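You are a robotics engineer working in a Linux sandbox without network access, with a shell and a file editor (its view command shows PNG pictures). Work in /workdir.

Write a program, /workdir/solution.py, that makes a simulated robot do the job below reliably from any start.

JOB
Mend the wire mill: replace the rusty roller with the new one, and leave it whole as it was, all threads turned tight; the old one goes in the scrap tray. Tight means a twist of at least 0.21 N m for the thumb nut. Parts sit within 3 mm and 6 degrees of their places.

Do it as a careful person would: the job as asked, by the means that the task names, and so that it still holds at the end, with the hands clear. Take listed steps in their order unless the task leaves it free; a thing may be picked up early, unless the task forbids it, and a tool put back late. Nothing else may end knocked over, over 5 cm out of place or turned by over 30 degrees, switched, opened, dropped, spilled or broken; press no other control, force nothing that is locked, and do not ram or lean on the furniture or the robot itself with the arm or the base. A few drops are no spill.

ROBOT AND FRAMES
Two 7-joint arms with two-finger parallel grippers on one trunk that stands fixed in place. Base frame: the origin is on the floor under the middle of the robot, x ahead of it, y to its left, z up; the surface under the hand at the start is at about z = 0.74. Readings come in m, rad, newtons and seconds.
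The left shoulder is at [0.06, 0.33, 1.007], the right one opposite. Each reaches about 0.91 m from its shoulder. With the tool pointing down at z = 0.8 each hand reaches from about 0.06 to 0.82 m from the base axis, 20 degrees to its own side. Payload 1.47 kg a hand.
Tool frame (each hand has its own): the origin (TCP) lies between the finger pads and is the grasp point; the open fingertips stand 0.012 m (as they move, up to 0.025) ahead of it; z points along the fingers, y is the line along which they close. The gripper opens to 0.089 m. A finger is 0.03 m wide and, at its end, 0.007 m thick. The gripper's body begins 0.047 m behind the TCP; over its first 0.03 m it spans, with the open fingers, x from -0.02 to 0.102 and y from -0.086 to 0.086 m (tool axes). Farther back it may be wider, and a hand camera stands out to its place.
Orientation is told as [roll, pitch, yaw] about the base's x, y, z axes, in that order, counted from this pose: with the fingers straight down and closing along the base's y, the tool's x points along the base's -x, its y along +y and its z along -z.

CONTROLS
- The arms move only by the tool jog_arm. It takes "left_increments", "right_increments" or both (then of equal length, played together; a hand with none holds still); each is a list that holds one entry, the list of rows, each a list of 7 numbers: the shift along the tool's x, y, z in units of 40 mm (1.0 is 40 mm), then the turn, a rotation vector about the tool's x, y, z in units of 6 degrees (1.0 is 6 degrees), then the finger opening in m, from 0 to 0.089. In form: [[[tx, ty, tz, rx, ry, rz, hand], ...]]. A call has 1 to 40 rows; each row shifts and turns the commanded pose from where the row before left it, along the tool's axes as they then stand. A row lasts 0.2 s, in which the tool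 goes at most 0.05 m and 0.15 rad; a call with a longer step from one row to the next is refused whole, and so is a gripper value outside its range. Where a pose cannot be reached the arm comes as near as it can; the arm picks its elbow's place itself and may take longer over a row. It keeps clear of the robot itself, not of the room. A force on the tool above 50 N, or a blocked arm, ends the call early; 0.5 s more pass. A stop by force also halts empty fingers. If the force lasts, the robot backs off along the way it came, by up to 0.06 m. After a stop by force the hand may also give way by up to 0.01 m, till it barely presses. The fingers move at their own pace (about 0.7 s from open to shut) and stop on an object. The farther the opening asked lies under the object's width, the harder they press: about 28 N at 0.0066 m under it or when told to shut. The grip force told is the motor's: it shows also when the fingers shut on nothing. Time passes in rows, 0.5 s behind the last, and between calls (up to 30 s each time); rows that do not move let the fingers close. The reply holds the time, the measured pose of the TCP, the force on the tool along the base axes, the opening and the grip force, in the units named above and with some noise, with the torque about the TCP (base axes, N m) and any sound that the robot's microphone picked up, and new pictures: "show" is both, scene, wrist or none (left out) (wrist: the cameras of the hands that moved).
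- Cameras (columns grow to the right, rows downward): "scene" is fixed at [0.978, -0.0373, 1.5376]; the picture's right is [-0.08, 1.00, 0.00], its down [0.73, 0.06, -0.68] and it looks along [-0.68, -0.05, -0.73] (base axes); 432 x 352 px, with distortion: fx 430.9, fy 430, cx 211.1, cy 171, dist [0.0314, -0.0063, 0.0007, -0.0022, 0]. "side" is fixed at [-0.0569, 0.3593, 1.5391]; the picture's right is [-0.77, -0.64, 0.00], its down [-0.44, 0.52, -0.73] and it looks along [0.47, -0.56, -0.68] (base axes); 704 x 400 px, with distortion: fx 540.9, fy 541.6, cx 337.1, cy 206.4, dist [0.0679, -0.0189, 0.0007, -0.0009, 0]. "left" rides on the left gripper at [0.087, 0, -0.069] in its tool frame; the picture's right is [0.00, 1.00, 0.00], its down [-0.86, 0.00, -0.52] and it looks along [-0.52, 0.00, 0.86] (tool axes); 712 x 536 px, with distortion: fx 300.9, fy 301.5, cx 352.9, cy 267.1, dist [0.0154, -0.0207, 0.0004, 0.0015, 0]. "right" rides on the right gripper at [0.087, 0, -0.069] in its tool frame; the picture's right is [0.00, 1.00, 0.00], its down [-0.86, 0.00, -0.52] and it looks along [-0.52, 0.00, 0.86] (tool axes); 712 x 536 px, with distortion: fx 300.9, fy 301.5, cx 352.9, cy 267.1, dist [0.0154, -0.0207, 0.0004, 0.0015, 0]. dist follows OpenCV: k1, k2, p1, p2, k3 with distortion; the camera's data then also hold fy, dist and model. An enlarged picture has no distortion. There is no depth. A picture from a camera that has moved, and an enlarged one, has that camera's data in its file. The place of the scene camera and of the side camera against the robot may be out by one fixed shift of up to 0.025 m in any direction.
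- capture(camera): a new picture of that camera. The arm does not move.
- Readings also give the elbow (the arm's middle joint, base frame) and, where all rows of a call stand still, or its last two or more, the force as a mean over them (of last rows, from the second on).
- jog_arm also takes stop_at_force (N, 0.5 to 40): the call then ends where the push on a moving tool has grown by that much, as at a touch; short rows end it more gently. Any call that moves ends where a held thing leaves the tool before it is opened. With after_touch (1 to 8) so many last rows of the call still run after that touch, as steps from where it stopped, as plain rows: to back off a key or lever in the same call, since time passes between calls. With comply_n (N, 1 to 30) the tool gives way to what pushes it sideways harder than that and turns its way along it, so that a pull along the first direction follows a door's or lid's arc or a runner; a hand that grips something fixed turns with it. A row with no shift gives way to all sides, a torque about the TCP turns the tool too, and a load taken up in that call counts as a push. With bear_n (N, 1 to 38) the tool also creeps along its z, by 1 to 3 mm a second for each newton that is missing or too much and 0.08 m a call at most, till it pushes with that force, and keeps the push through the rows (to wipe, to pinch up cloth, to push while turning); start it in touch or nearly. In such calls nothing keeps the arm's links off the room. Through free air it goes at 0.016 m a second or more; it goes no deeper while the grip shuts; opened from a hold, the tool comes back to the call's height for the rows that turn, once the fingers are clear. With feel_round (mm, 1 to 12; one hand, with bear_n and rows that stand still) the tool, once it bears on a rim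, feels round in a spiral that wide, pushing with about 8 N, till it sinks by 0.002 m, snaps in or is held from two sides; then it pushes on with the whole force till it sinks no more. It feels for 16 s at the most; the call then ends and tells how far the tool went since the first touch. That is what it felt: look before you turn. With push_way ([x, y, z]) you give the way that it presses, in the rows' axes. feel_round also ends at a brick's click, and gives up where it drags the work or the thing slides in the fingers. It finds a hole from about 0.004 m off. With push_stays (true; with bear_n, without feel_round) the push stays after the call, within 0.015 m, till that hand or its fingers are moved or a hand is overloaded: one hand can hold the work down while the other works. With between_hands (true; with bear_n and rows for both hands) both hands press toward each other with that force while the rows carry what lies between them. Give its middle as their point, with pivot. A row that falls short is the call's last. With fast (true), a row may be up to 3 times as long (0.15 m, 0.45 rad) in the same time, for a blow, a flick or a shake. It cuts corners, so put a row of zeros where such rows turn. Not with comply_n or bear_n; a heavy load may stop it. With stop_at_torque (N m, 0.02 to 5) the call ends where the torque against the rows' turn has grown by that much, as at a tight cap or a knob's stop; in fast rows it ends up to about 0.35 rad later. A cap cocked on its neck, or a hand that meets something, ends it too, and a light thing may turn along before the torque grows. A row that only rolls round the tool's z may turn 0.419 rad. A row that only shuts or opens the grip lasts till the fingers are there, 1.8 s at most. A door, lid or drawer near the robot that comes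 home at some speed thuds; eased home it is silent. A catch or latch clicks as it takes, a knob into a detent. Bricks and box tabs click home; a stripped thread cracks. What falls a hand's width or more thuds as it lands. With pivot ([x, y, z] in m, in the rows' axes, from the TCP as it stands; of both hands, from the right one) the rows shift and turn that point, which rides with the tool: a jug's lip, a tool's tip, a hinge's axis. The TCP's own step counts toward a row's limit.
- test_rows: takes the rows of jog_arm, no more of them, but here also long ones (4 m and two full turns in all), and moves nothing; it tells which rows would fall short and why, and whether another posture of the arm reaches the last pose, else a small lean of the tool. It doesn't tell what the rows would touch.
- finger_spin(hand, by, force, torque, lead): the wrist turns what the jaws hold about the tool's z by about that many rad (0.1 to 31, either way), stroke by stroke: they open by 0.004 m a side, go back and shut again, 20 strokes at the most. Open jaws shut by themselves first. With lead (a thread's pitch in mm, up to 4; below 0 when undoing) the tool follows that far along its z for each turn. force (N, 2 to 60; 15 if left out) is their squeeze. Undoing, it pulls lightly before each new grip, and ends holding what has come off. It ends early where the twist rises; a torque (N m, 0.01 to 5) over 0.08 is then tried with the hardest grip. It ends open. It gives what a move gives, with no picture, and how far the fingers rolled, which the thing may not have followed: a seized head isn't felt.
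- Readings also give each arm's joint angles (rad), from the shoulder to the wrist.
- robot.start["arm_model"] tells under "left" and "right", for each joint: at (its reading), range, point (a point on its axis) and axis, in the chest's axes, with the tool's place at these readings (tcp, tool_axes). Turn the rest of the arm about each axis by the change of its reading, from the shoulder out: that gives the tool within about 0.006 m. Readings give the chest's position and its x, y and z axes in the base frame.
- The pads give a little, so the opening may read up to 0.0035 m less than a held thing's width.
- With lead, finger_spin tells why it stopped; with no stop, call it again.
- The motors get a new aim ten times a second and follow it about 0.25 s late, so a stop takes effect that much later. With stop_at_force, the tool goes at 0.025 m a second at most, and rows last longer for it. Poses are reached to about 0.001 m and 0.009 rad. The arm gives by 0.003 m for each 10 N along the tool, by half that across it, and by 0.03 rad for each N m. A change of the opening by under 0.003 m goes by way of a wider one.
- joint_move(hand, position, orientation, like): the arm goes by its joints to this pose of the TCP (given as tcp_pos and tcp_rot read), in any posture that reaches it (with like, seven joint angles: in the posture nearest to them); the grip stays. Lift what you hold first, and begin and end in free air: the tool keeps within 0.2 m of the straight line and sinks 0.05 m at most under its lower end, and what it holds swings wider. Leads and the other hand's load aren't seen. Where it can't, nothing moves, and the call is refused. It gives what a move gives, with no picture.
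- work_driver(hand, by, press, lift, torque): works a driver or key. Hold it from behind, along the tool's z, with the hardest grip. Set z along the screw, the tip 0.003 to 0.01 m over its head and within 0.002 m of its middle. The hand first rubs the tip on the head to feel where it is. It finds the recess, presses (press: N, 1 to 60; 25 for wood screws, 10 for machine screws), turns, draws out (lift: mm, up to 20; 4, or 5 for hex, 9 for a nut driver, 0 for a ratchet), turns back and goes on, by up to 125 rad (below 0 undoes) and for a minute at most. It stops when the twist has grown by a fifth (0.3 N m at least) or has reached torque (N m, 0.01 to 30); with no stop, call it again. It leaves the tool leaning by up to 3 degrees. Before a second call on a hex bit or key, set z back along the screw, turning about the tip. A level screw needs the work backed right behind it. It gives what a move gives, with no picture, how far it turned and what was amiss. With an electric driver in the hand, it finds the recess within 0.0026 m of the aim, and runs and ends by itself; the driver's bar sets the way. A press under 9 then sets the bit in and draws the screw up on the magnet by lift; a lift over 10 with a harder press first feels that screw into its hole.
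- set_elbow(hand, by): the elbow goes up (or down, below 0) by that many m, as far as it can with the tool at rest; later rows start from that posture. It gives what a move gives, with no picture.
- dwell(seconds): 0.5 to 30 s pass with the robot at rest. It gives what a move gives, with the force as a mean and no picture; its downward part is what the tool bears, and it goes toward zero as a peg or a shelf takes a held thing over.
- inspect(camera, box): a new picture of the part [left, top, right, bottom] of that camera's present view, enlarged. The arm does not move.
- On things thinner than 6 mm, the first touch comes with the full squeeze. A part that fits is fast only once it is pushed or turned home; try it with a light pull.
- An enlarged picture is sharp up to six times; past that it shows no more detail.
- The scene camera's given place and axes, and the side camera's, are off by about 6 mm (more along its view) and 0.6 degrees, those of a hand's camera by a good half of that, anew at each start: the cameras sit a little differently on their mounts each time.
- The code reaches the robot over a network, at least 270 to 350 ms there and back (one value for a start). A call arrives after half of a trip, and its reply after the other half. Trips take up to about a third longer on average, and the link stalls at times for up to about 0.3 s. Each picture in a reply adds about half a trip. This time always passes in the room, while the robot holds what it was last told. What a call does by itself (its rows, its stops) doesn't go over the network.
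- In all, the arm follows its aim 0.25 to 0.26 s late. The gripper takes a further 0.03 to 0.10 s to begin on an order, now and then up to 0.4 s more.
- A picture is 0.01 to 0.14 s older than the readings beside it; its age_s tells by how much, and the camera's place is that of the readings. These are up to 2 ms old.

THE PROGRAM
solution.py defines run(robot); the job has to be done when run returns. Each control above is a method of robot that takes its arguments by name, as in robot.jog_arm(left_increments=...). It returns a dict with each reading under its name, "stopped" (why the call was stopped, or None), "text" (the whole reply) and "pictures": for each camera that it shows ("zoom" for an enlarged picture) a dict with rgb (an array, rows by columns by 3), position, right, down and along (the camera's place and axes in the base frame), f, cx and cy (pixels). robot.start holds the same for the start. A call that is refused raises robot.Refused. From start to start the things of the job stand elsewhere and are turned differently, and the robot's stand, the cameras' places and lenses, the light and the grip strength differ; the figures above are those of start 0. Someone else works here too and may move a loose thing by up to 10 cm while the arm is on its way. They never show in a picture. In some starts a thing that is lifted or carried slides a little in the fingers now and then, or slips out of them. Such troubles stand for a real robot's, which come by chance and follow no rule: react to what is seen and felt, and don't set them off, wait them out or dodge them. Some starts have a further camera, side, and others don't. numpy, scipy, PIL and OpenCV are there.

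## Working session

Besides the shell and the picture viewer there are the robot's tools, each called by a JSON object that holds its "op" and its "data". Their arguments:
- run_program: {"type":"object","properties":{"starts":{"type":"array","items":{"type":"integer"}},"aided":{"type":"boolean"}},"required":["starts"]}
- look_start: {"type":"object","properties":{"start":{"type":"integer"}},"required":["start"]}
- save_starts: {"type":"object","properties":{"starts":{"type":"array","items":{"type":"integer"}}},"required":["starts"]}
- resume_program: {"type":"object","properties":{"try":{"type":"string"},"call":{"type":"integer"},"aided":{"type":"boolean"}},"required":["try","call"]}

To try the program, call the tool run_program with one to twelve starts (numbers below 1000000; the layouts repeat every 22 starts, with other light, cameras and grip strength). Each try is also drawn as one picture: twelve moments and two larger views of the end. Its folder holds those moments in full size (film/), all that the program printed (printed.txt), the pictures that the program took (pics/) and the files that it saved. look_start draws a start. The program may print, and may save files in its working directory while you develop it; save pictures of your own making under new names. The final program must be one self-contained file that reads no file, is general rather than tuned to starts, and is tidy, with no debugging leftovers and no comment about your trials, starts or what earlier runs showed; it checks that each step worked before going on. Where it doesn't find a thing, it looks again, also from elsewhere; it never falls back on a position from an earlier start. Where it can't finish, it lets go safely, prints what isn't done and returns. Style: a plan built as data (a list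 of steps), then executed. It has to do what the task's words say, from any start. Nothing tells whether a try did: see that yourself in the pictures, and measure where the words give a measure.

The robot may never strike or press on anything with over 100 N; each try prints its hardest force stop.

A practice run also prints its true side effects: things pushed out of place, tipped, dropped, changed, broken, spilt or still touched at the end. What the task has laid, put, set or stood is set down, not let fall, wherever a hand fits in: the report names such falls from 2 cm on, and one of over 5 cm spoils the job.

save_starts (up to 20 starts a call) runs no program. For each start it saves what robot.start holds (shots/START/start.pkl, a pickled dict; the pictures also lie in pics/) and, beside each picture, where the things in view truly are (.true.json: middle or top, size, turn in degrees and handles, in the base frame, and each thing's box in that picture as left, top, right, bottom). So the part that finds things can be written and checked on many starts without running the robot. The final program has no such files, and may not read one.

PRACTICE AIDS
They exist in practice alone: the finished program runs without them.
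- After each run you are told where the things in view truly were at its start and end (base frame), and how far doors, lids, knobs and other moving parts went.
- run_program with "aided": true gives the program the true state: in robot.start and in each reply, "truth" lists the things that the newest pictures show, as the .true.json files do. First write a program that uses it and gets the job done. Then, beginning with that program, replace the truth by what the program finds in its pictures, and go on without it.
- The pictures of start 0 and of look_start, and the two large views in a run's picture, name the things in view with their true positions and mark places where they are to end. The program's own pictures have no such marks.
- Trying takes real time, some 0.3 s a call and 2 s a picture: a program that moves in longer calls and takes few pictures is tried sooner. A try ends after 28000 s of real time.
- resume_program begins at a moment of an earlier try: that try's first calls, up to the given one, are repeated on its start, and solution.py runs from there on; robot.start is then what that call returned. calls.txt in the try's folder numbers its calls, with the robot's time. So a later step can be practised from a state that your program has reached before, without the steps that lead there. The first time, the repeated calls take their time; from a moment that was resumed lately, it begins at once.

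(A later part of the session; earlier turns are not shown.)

View /workdir/runs/040_start128/film.png

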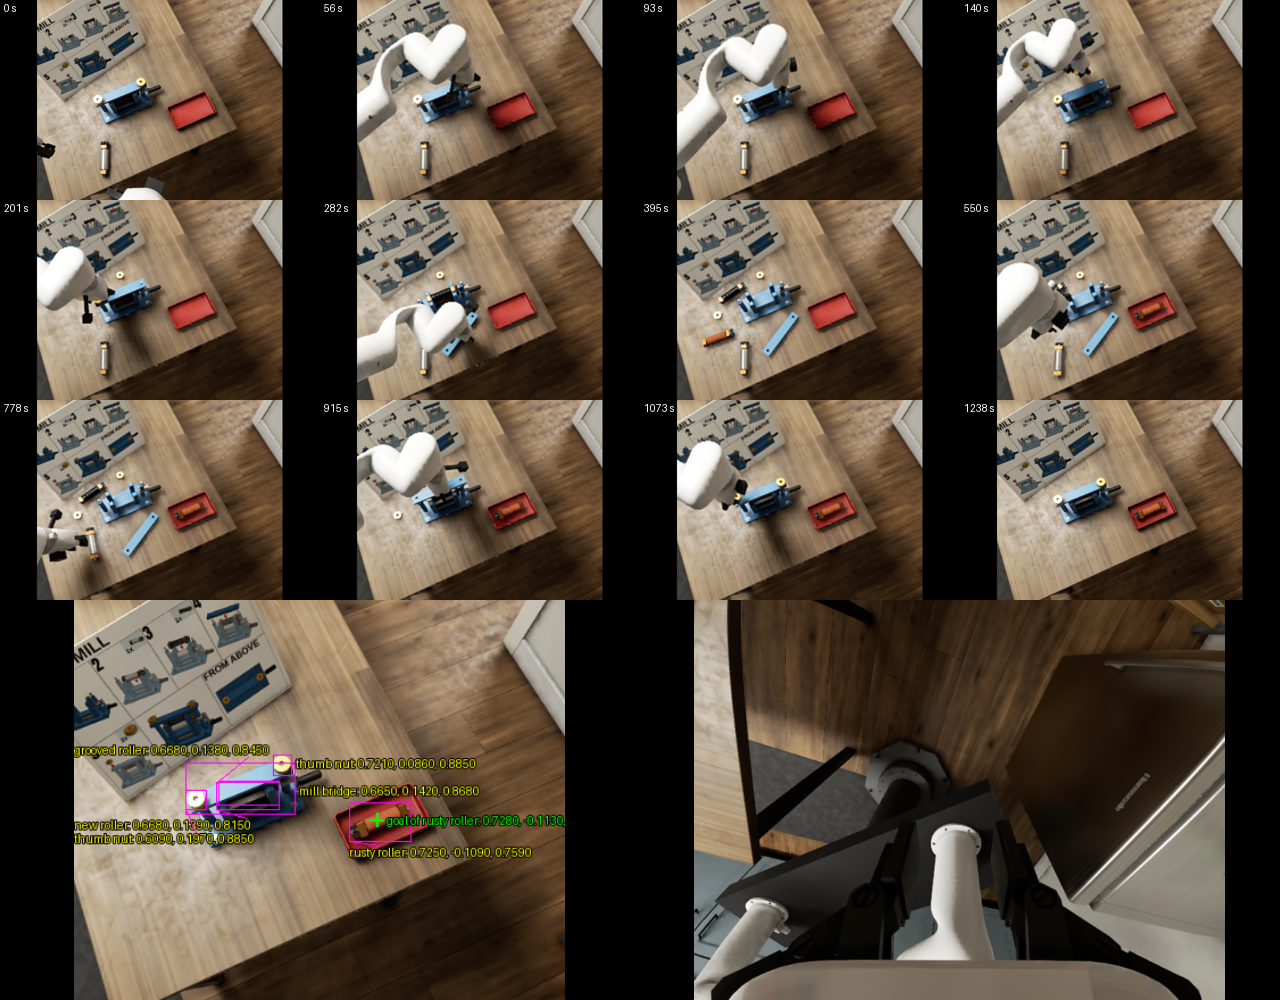

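View /workdir/runs/040_start134/film.png

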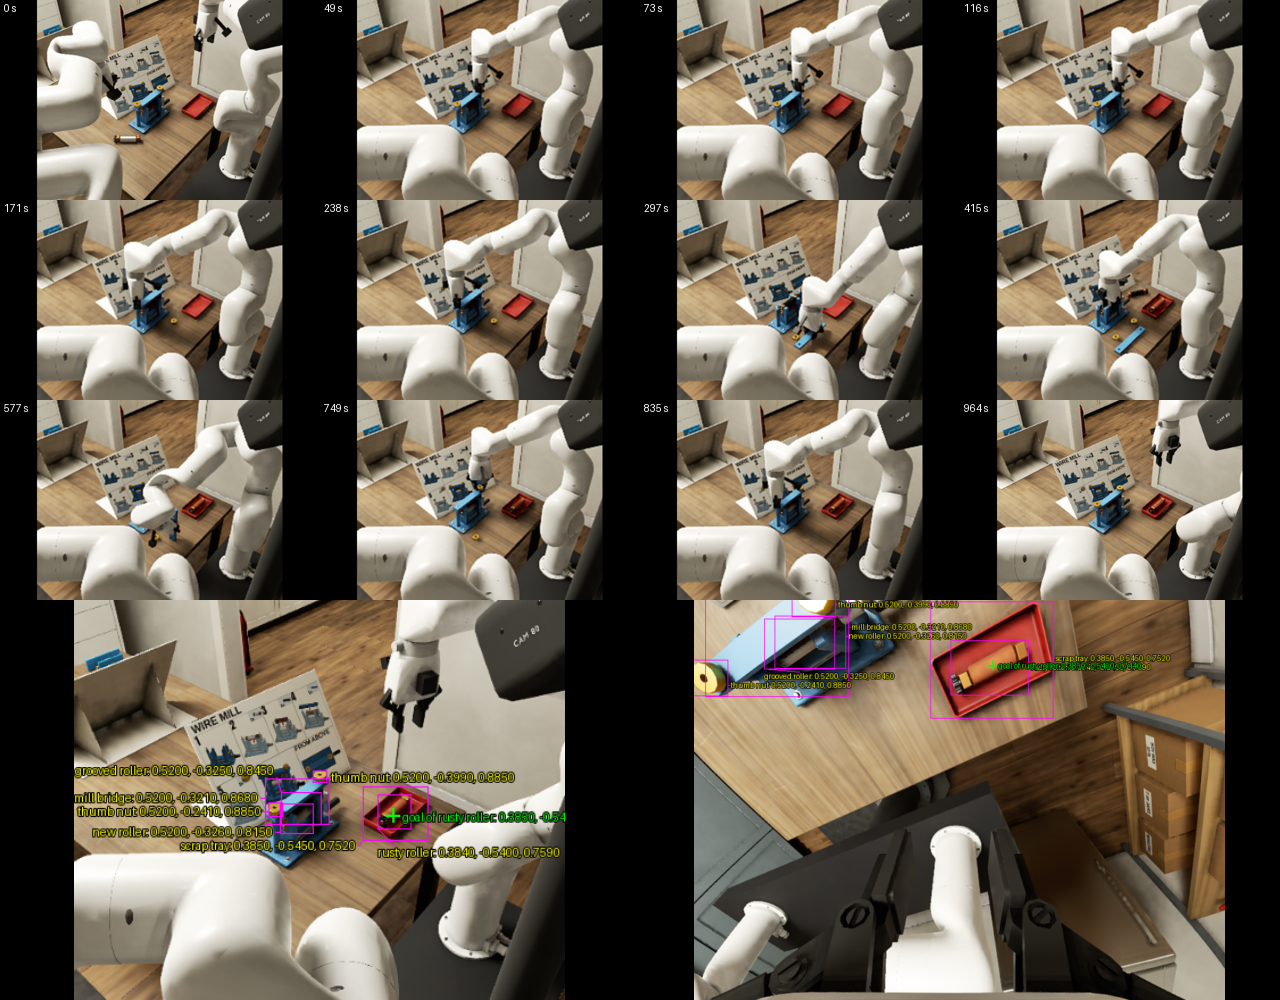

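{"op": "run_program", "data": {"starts": [136,137,138,139,140,141,142,143,144,145], "aided": false}}

```text
start 136: the program ran to its end; ended at 939 s after 426 calls; force stops 0; side effects: none; picture: runs/041_start136/film.png
truly, at the start (base frame, m): new roller middle [0.398, 0.191, 0.755], turned -128.0 degrees; grooved roller middle [0.52, 0.075, 0.846], turned -90.0 degrees; mill bridge middle [0.52, 0.08, 0.869], turned -90.0 degrees; thumb nut middle [0.52, 0.159, 0.885], turned -90.0 degrees; thumb nut middle [0.52, 0.001, 0.885], turned -90.0 degrees; rusty roller middle [0.52, 0.075, 0.815], turned -90.0 degrees; scrap top [0.385, -0.145, 0.744], turned -90.0 degrees; scrap tray middle [0.385, -0.145, 0.752], turned -90.0 degrees
truly, at the end (base frame, m): new roller middle [0.52, 0.075, 0.815], turned -90.0 degrees; grooved roller middle [0.52, 0.075, 0.845], turned -90.0 degrees; mill bridge middle [0.521, 0.08, 0.868], turned -90.0 degrees; thumb nut middle [0.52, 0.159, 0.885], turned 21.0 degrees; thumb nut middle [0.52, 0.001, 0.885], turned 31.0 degrees; rusty roller middle [0.386, -0.15, 0.759], turned -90.0 degrees; scrap top [0.385, -0.145, 0.744], turned -90.0 degrees
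An attempt to put in the new roller failed: the new roller slipped out of the left hand.
The other nut bears 0.36 N m.
The crank-side nut bears 0.36 N m.
The mill is mended.

start 137: the program ran to its end; ended at 802 s after 404 calls; force stops 0; side effects: none; picture: runs/041_start137/film.png
truly, at the start (base frame, m): new roller middle [0.307, 0.202, 0.755], turned 69.0 degrees; grooved roller middle [0.632, 0.103, 0.846], turned -45.0 degrees; mill bridge middle [0.629, 0.106, 0.869], turned -45.0 degrees; thumb nut middle [0.573, 0.162, 0.885], turned -45.0 degrees; thumb nut middle [0.685, 0.05, 0.885], turned -45.0 degrees; rusty roller middle [0.632, 0.103, 0.815], turned -45.0 degrees; scrap top [0.693, -0.148, 0.744], turned -45.0 degrees
truly, at the end (base frame, m): new roller middle [0.632, 0.103, 0.815], turned -45.0 degrees; grooved roller middle [0.633, 0.103, 0.845], turned -45.0 degrees; mill bridge middle [0.63, 0.106, 0.868], turned -45.0 degrees; thumb nut middle [0.573, 0.162, 0.885], turned 138.0 degrees; thumb nut middle [0.685, 0.05, 0.885], turned -20.0 degrees; rusty roller middle [0.692, -0.145, 0.759], turned 135.0 degrees; scrap top [0.693, -0.148, 0.744], turned -45.0 degrees
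The other nut bears 0.34 N m.
The crank-side nut bears 0.34 N m.
The mill is mended.

start 138: the program ran to its end; ended at 805 s after 379 calls; force stops 0; side effects: none; picture: runs/041_start138/film.png
truly, at the start (base frame, m): new roller middle [0.539, 0.078, 0.755], turned -89.0 degrees; grooved roller middle [0.668, 0.138, 0.846], turned -45.0 degrees; mill bridge middle [0.665, 0.142, 0.869], turned -45.0 degrees; thumb nut middle [0.609, 0.197, 0.885], turned -45.0 degrees; thumb nut middle [0.721, 0.086, 0.885], turned -45.0 degrees; rusty roller middle [0.668, 0.138, 0.815], turned -45.0 degrees; scrap top [0.728, -0.113, 0.744], turned -45.0 degrees
truly, at the end (base frame, m): new roller middle [0.668, 0.138, 0.815], turned -45.0 degrees; grooved roller middle [0.669, 0.138, 0.845], turned -45.0 degrees; mill bridge middle [0.665, 0.142, 0.868], turned -45.0 degrees; thumb nut middle [0.609, 0.197, 0.885], turned 60.0 degrees; thumb nut middle [0.721, 0.086, 0.885], turned 112.0 degrees; rusty roller middle [0.728, -0.112, 0.759], turned 135.0 degrees; scrap top [0.728, -0.113, 0.744], turned -45.0 degrees
The other nut bears 0.33 N m.
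The crank-side nut bears 0.36 N m.
The mill is mended.

start 139: the program ran to its end; ended at 817 s after 411 calls; force stops 0; side effects: none; picture: runs/041_start139/film.png
truly, at the start (base frame, m): new roller middle [0.453, 0.266, 0.755], turned -20.0 degrees; grooved roller middle [0.668, 0.138, 0.846], turned -45.0 degrees; mill bridge middle [0.665, 0.142, 0.869], turned -45.0 degrees; thumb nut middle [0.609, 0.197, 0.885], turned -45.0 degrees; thumb nut middle [0.721, 0.086, 0.885], turned -45.0 degrees; rusty roller middle [0.668, 0.138, 0.815], turned -45.0 degrees; scrap top [0.561, 0.103, 0.744], turned 133.0 degrees
truly, at the end (base frame, m): new roller middle [0.668, 0.138, 0.815], turned -45.0 degrees; grooved roller middle [0.669, 0.138, 0.845], turned -45.0 degrees; mill bridge middle [0.665, 0.142, 0.868], turned -45.0 degrees; thumb nut middle [0.609, 0.197, 0.885], turned 80.0 degrees; thumb nut middle [0.721, 0.086, 0.885], turned 61.0 degrees; rusty roller middle [0.566, 0.098, 0.759], turned -47.0 degrees; scrap top [0.561, 0.103, 0.744], turned 133.0 degrees
The other nut bears 0.36 N m.
The crank-side nut bears 0.41 N m.
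The mill is mended.

start 140: the program ran to its end; ended at 834 s after 413 calls; force stops 0; side effects: none; picture: runs/041_start140/film.png
truly, at the start (base frame, m): new roller middle [0.632, 0.194, 0.755], turned 67.0 degrees; grooved roller middle [0.52, 0.075, 0.846], turned -90.0 degrees; mill bridge middle [0.52, 0.08, 0.869], turned -90.0 degrees; thumb nut middle [0.52, 0.159, 0.885], turned -90.0 degrees; thumb nut middle [0.52, 0.001, 0.885], turned -90.0 degrees; rusty roller middle [0.52, 0.075, 0.815], turned -90.0 degrees; scrap top [0.385, -0.145, 0.744], turned -90.0 degrees; scrap tray middle [0.385, -0.145, 0.752], turned -90.0 degrees
truly, at the end (base frame, m): new roller middle [0.52, 0.074, 0.815], turned -90.0 degrees; grooved roller middle [0.52, 0.074, 0.845], turned -90.0 degrees; mill bridge middle [0.52, 0.079, 0.868], turned -90.0 degrees; thumb nut middle [0.52, 0.159, 0.885], turned 45.0 degrees; thumb nut middle [0.52, 0.001, 0.885], turned -159.0 degrees; rusty roller middle [0.385, -0.151, 0.759], turned -90.0 degrees; scrap top [0.385, -0.145, 0.744], turned -90.0 degrees
The other nut bears 0.37 N m.
The crank-side nut bears 0.37 N m.
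The mill is mended.

start 141: the program ran to its end; ended at 861 s after 408 calls; force stops 0; side effects: none; picture: runs/041_start141/film.png
truly, at the start (base frame, m): new roller middle [0.508, 0.198, 0.755], turned 32.0 degrees; grooved roller middle [0.47, 0.025, 0.846], turned -90.0 degrees; mill bridge middle [0.47, 0.03, 0.869], turned -90.0 degrees; thumb nut middle [0.47, 0.109, 0.885], turned -90.0 degrees; thumb nut middle [0.47, -0.049, 0.885], turned -90.0 degrees; rusty roller middle [0.47, 0.025, 0.815], turned -90.0 degrees; scrap top [0.335, -0.195, 0.744], turned -90.0 degrees; scrap tray middle [0.335, -0.195, 0.752], turned -90.0 degrees
truly, at the end (base frame, m): new roller middle [0.47, 0.024, 0.815], turned -90.0 degrees; grooved roller middle [0.47, 0.024, 0.845], turned -90.0 degrees; mill bridge middle [0.47, 0.029, 0.868], turned -90.0 degrees; thumb nut middle [0.47, 0.109, 0.885], turned 78.0 degrees; thumb nut middle [0.47, -0.049, 0.885], turned -139.0 degrees; rusty roller middle [0.335, -0.202, 0.759], turned -90.0 degrees; scrap top [0.335, -0.195, 0.744], turned -90.0 degrees; scrap tray middle [0.335, -0.195, 0.752], turned -90.0 degrees
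An attempt to put back the grooved roller failed: the grooved roller slipped out of the left hand.
The other nut bears 0.34 N m.
The crank-side nut bears 0.41 N m.
The mill is mended.

start 142: the program ran to its end; ended at 740 s after 367 calls; force stops 0; side effects: none; picture: runs/041_start142/film.png
truly, at the start (base frame, m): new roller middle [0.565, 0.212, 0.755], turned -134.0 degrees; grooved roller middle [0.47, 0.025, 0.846], turned -90.0 degrees; mill bridge middle [0.47, 0.03, 0.869], turned -90.0 degrees; thumb nut middle [0.47, 0.109, 0.885], turned -90.0 degrees; thumb nut middle [0.47, -0.049, 0.885], turned -90.0 degrees; rusty roller middle [0.47, 0.025, 0.815], turned -90.0 degrees; scrap top [0.335, -0.195, 0.744], turned -90.0 degrees; scrap tray middle [0.335, -0.195, 0.752], turned -90.0 degrees
truly, at the end (base frame, m): new roller middle [0.47, 0.024, 0.815], turned -90.0 degrees; grooved roller middle [0.47, 0.024, 0.845], turned -90.0 degrees; mill bridge middle [0.471, 0.029, 0.868], turned -90.0 degrees; thumb nut middle [0.47, 0.109, 0.885], turned 113.0 degrees; thumb nut middle [0.47, -0.049, 0.885], turned -51.0 degrees; rusty roller middle [0.336, -0.203, 0.759], turned -90.0 degrees; scrap top [0.335, -0.195, 0.744], turned -90.0 degrees; scrap tray middle [0.335, -0.195, 0.752], turned -90.0 degrees
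The other nut bears 0.34 N m.
The crank-side nut bears 0.33 N m.
The mill is mended.

start 143: the program ran to its end; ended at 945 s after 443 calls; force stops 0; side effects: none; picture: runs/041_start143/film.png
truly, at the start (base frame, m): new roller middle [0.494, 0.245, 0.755], turned -139.0 degrees; grooved roller middle [0.668, 0.138, 0.846], turned -45.0 degrees; mill bridge middle [0.665, 0.141, 0.869], turned -45.0 degrees; thumb nut middle [0.609, 0.197, 0.885], turned -45.0 degrees; thumb nut middle [0.721, 0.086, 0.885], turned -45.0 degrees; rusty roller middle [0.668, 0.138, 0.815], turned -45.0 degrees; scrap top [0.728, -0.113, 0.744], turned -45.0 degrees
truly, at the end (base frame, m): new roller middle [0.668, 0.138, 0.815], turned -45.0 degrees; grooved roller middle [0.667, 0.139, 0.845], turned -45.0 degrees; mill bridge middle [0.665, 0.142, 0.868], turned -45.0 degrees; thumb nut middle [0.609, 0.197, 0.885], turned 49.0 degrees; thumb nut middle [0.721, 0.086, 0.885], turned 81.0 degrees; rusty roller middle [0.732, -0.116, 0.759], turned -45.0 degrees; scrap top [0.728, -0.113, 0.744], turned -45.0 degrees
An attempt to put in the new roller failed: the new roller slipped out of the left hand.
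The other nut bears 0.34 N m.
The crank-side nut bears 0.34 N m.
The mill is mended.

start 144: the program ran to its end; ended at 782 s after 376 calls; force stops 0; side effects: none; picture: runs/041_start144/film.png
truly, at the start (base frame, m): new roller middle [0.361, 0.176, 0.755], turned 54.0 degrees; grooved roller middle [0.47, 0.025, 0.846], turned -90.0 degrees; mill bridge middle [0.47, 0.03, 0.869], turned -90.0 degrees; thumb nut middle [0.47, 0.109, 0.885], turned -90.0 degrees; thumb nut middle [0.47, -0.049, 0.885], turned -90.0 degrees; rusty roller middle [0.47, 0.025, 0.815], turned -90.0 degrees; scrap top [0.335, -0.195, 0.744], turned -90.0 degrees; scrap tray middle [0.335, -0.195, 0.752], turned -90.0 degrees; wire mill leaflet middle [0.734, 0.131, 0.873], turned -107.0 degrees
truly, at the end (base frame, m): new roller middle [0.47, 0.025, 0.815], turned -90.0 degrees; grooved roller middle [0.47, 0.024, 0.845], turned -90.0 degrees; mill bridge middle [0.47, 0.03, 0.868], turned -91.0 degrees; thumb nut middle [0.47, 0.109, 0.885], turned 101.0 degrees; thumb nut middle [0.47, -0.049, 0.885], turned 84.0 degrees; rusty roller middle [0.334, -0.2, 0.759], turned -90.0 degrees; scrap top [0.335, -0.195, 0.744], turned -90.0 degrees; scrap tray middle [0.335, -0.195, 0.752], turned -90.0 degrees
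The other nut bears 0.35 N m.
The crank-side nut bears 0.39 N m.
The mill is mended.

start 145: the program ran to its end; ended at 796 s after 394 calls; force stops 0; side effects: none; picture: runs/041_start145/film.png
truly, at the start (base frame, m): new roller middle [0.55, 0.203, 0.755], turned -68.0 degrees; grooved roller middle [0.62, -0.025, 0.846], turned -90.0 degrees; mill bridge middle [0.62, -0.02, 0.869], turned -90.0 degrees; thumb nut middle [0.62, 0.059, 0.885], turned -90.0 degrees; thumb nut middle [0.62, -0.099, 0.885], turned -90.0 degrees; rusty roller middle [0.62, -0.025, 0.815], turned -90.0 degrees; scrap top [0.485, -0.245, 0.744], turned -90.0 degrees; scrap tray middle [0.485, -0.245, 0.752], turned -90.0 degrees
truly, at the end (base frame, m): new roller middle [0.62, -0.026, 0.815], turned -90.0 degrees; grooved roller middle [0.62, -0.025, 0.845], turned -90.0 degrees; mill bridge middle [0.62, -0.02, 0.868], turned -90.0 degrees; thumb nut middle [0.62, 0.059, 0.885], turned 12.0 degrees; thumb nut middle [0.62, -0.099, 0.885], turned 45.0 degrees; rusty roller middle [0.485, -0.248, 0.759], turned -90.0 degrees; scrap top [0.485, -0.245, 0.744], turned -90.0 degrees; scrap tray middle [0.485, -0.245, 0.752], turned -90.0 degrees
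The other nut bears 0.34 N m.
The crank-side nut bears 0.34 N m.
The mill is mended.
```

```bash
cd /workdir && md5sum solution.py runs/041_start145/solution.py && python3 - <<'E'
from PIL import Image, ImageDraw
W,H=500,400
sheet=Image.new('RGB',(W*4,H*3))
for i,s in enumerate(range(136,146)):
    im=Image.open(f'runs/041_start{s}/film.png').convert('RGB').crop((70,600,570,1000))
    ImageDraw.Draw(im).text((6,4),str(s),fill=(255,255,255))
    sheet.paste(im,((i%4)*W,(i//4)*H))
sheet.save('/tmp/ends041.png')
E
grep -c slipped runs/04[01]_start*/printed.txt | grep -v ':0'
```

```text
64f4ddfc4a9a1d23e0fa5efdcaa870e1  solution.py
64f4ddfc4a9a1d23e0fa5efdcaa870e1  runs/041_start145/solution.py
runs/040_start126/printed.txt:2
runs/040_start128/printed.txt:4
runs/040_start132/printed.txt:1
runs/040_start134/printed.txt:2
runs/040_start135/printed.txt:1
runs/041_start136/printed.txt:1
runs/041_start141/printed.txt:1
runs/041_start143/printed.txt:1
```

View /tmp/ends041.png

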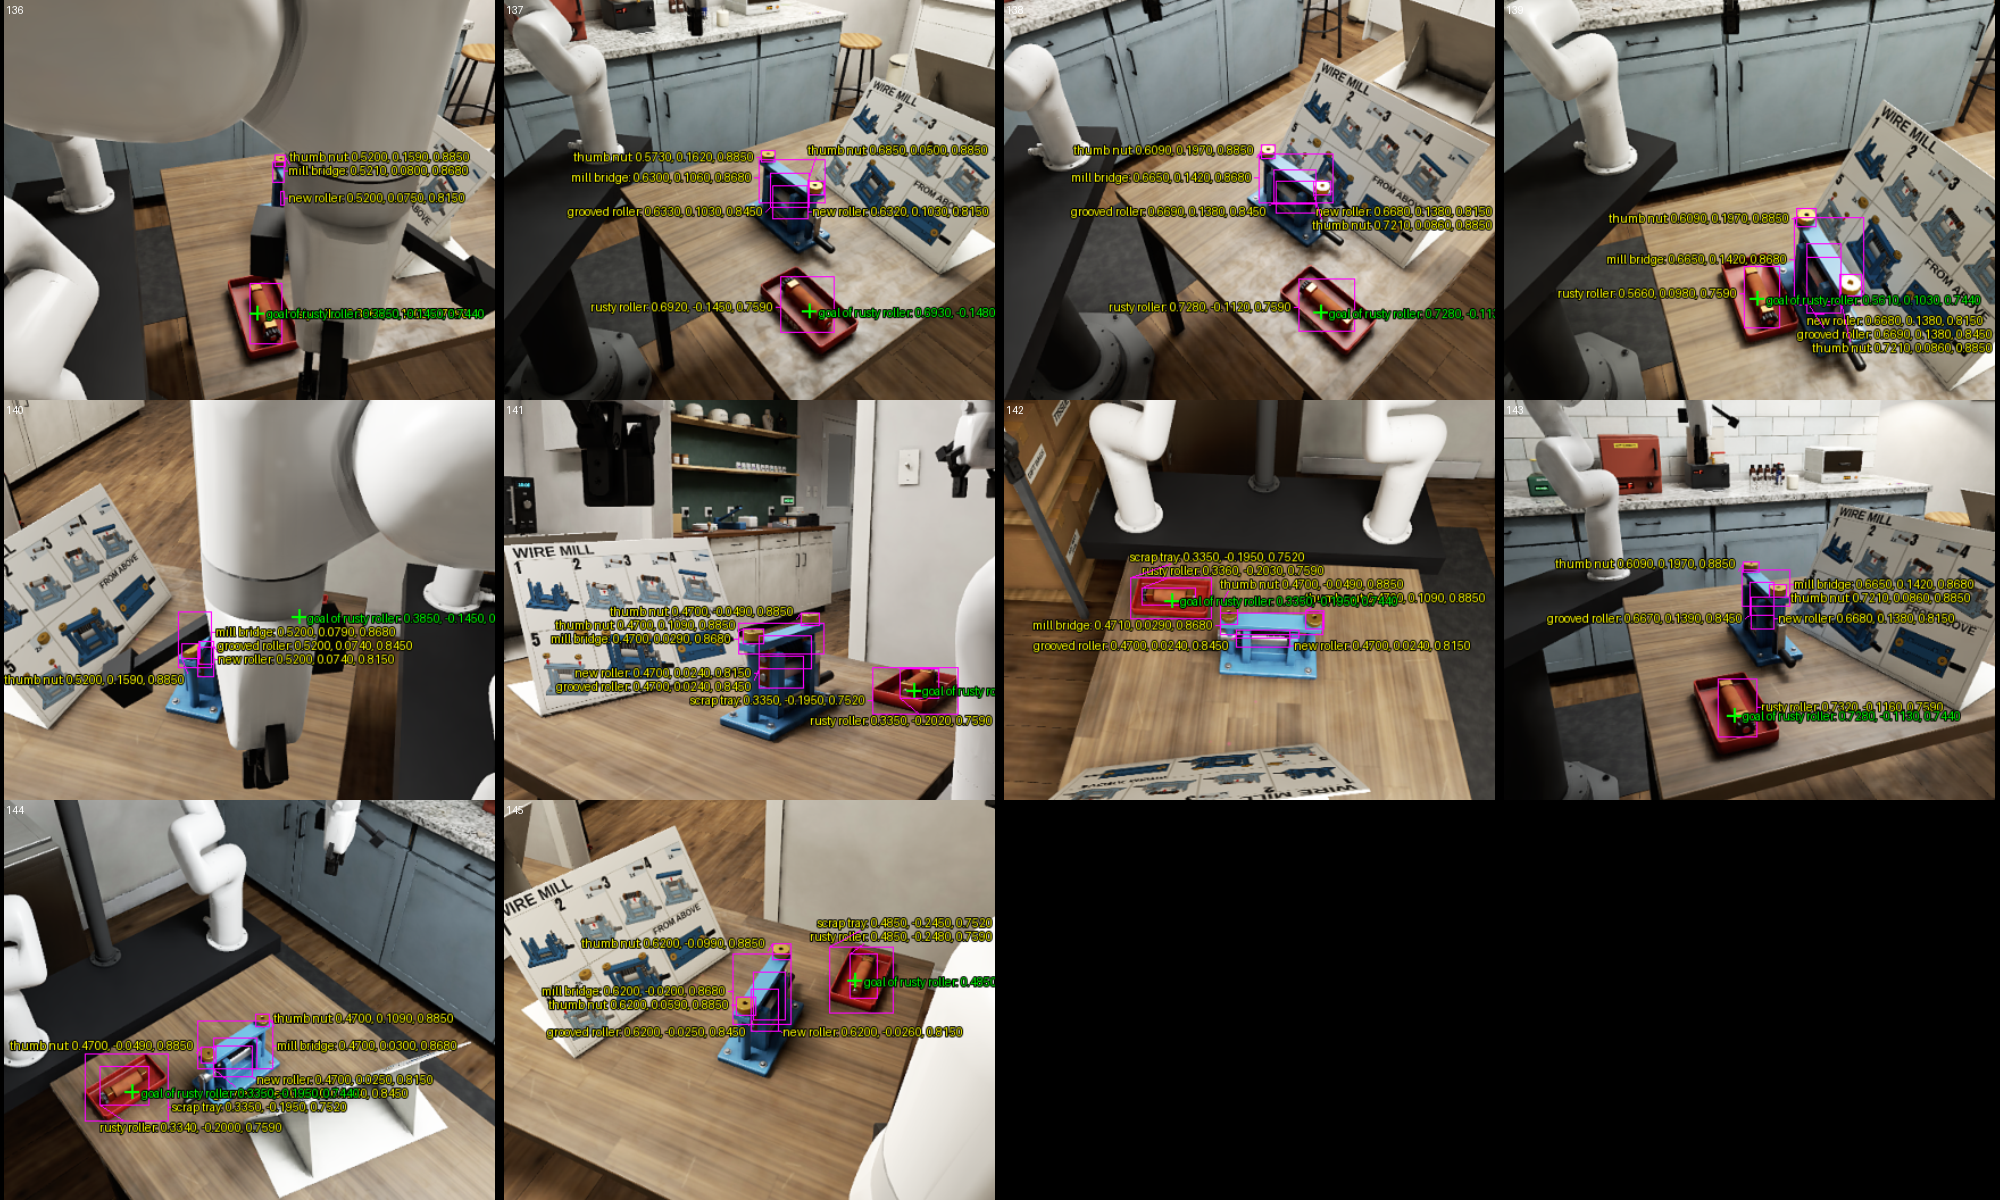

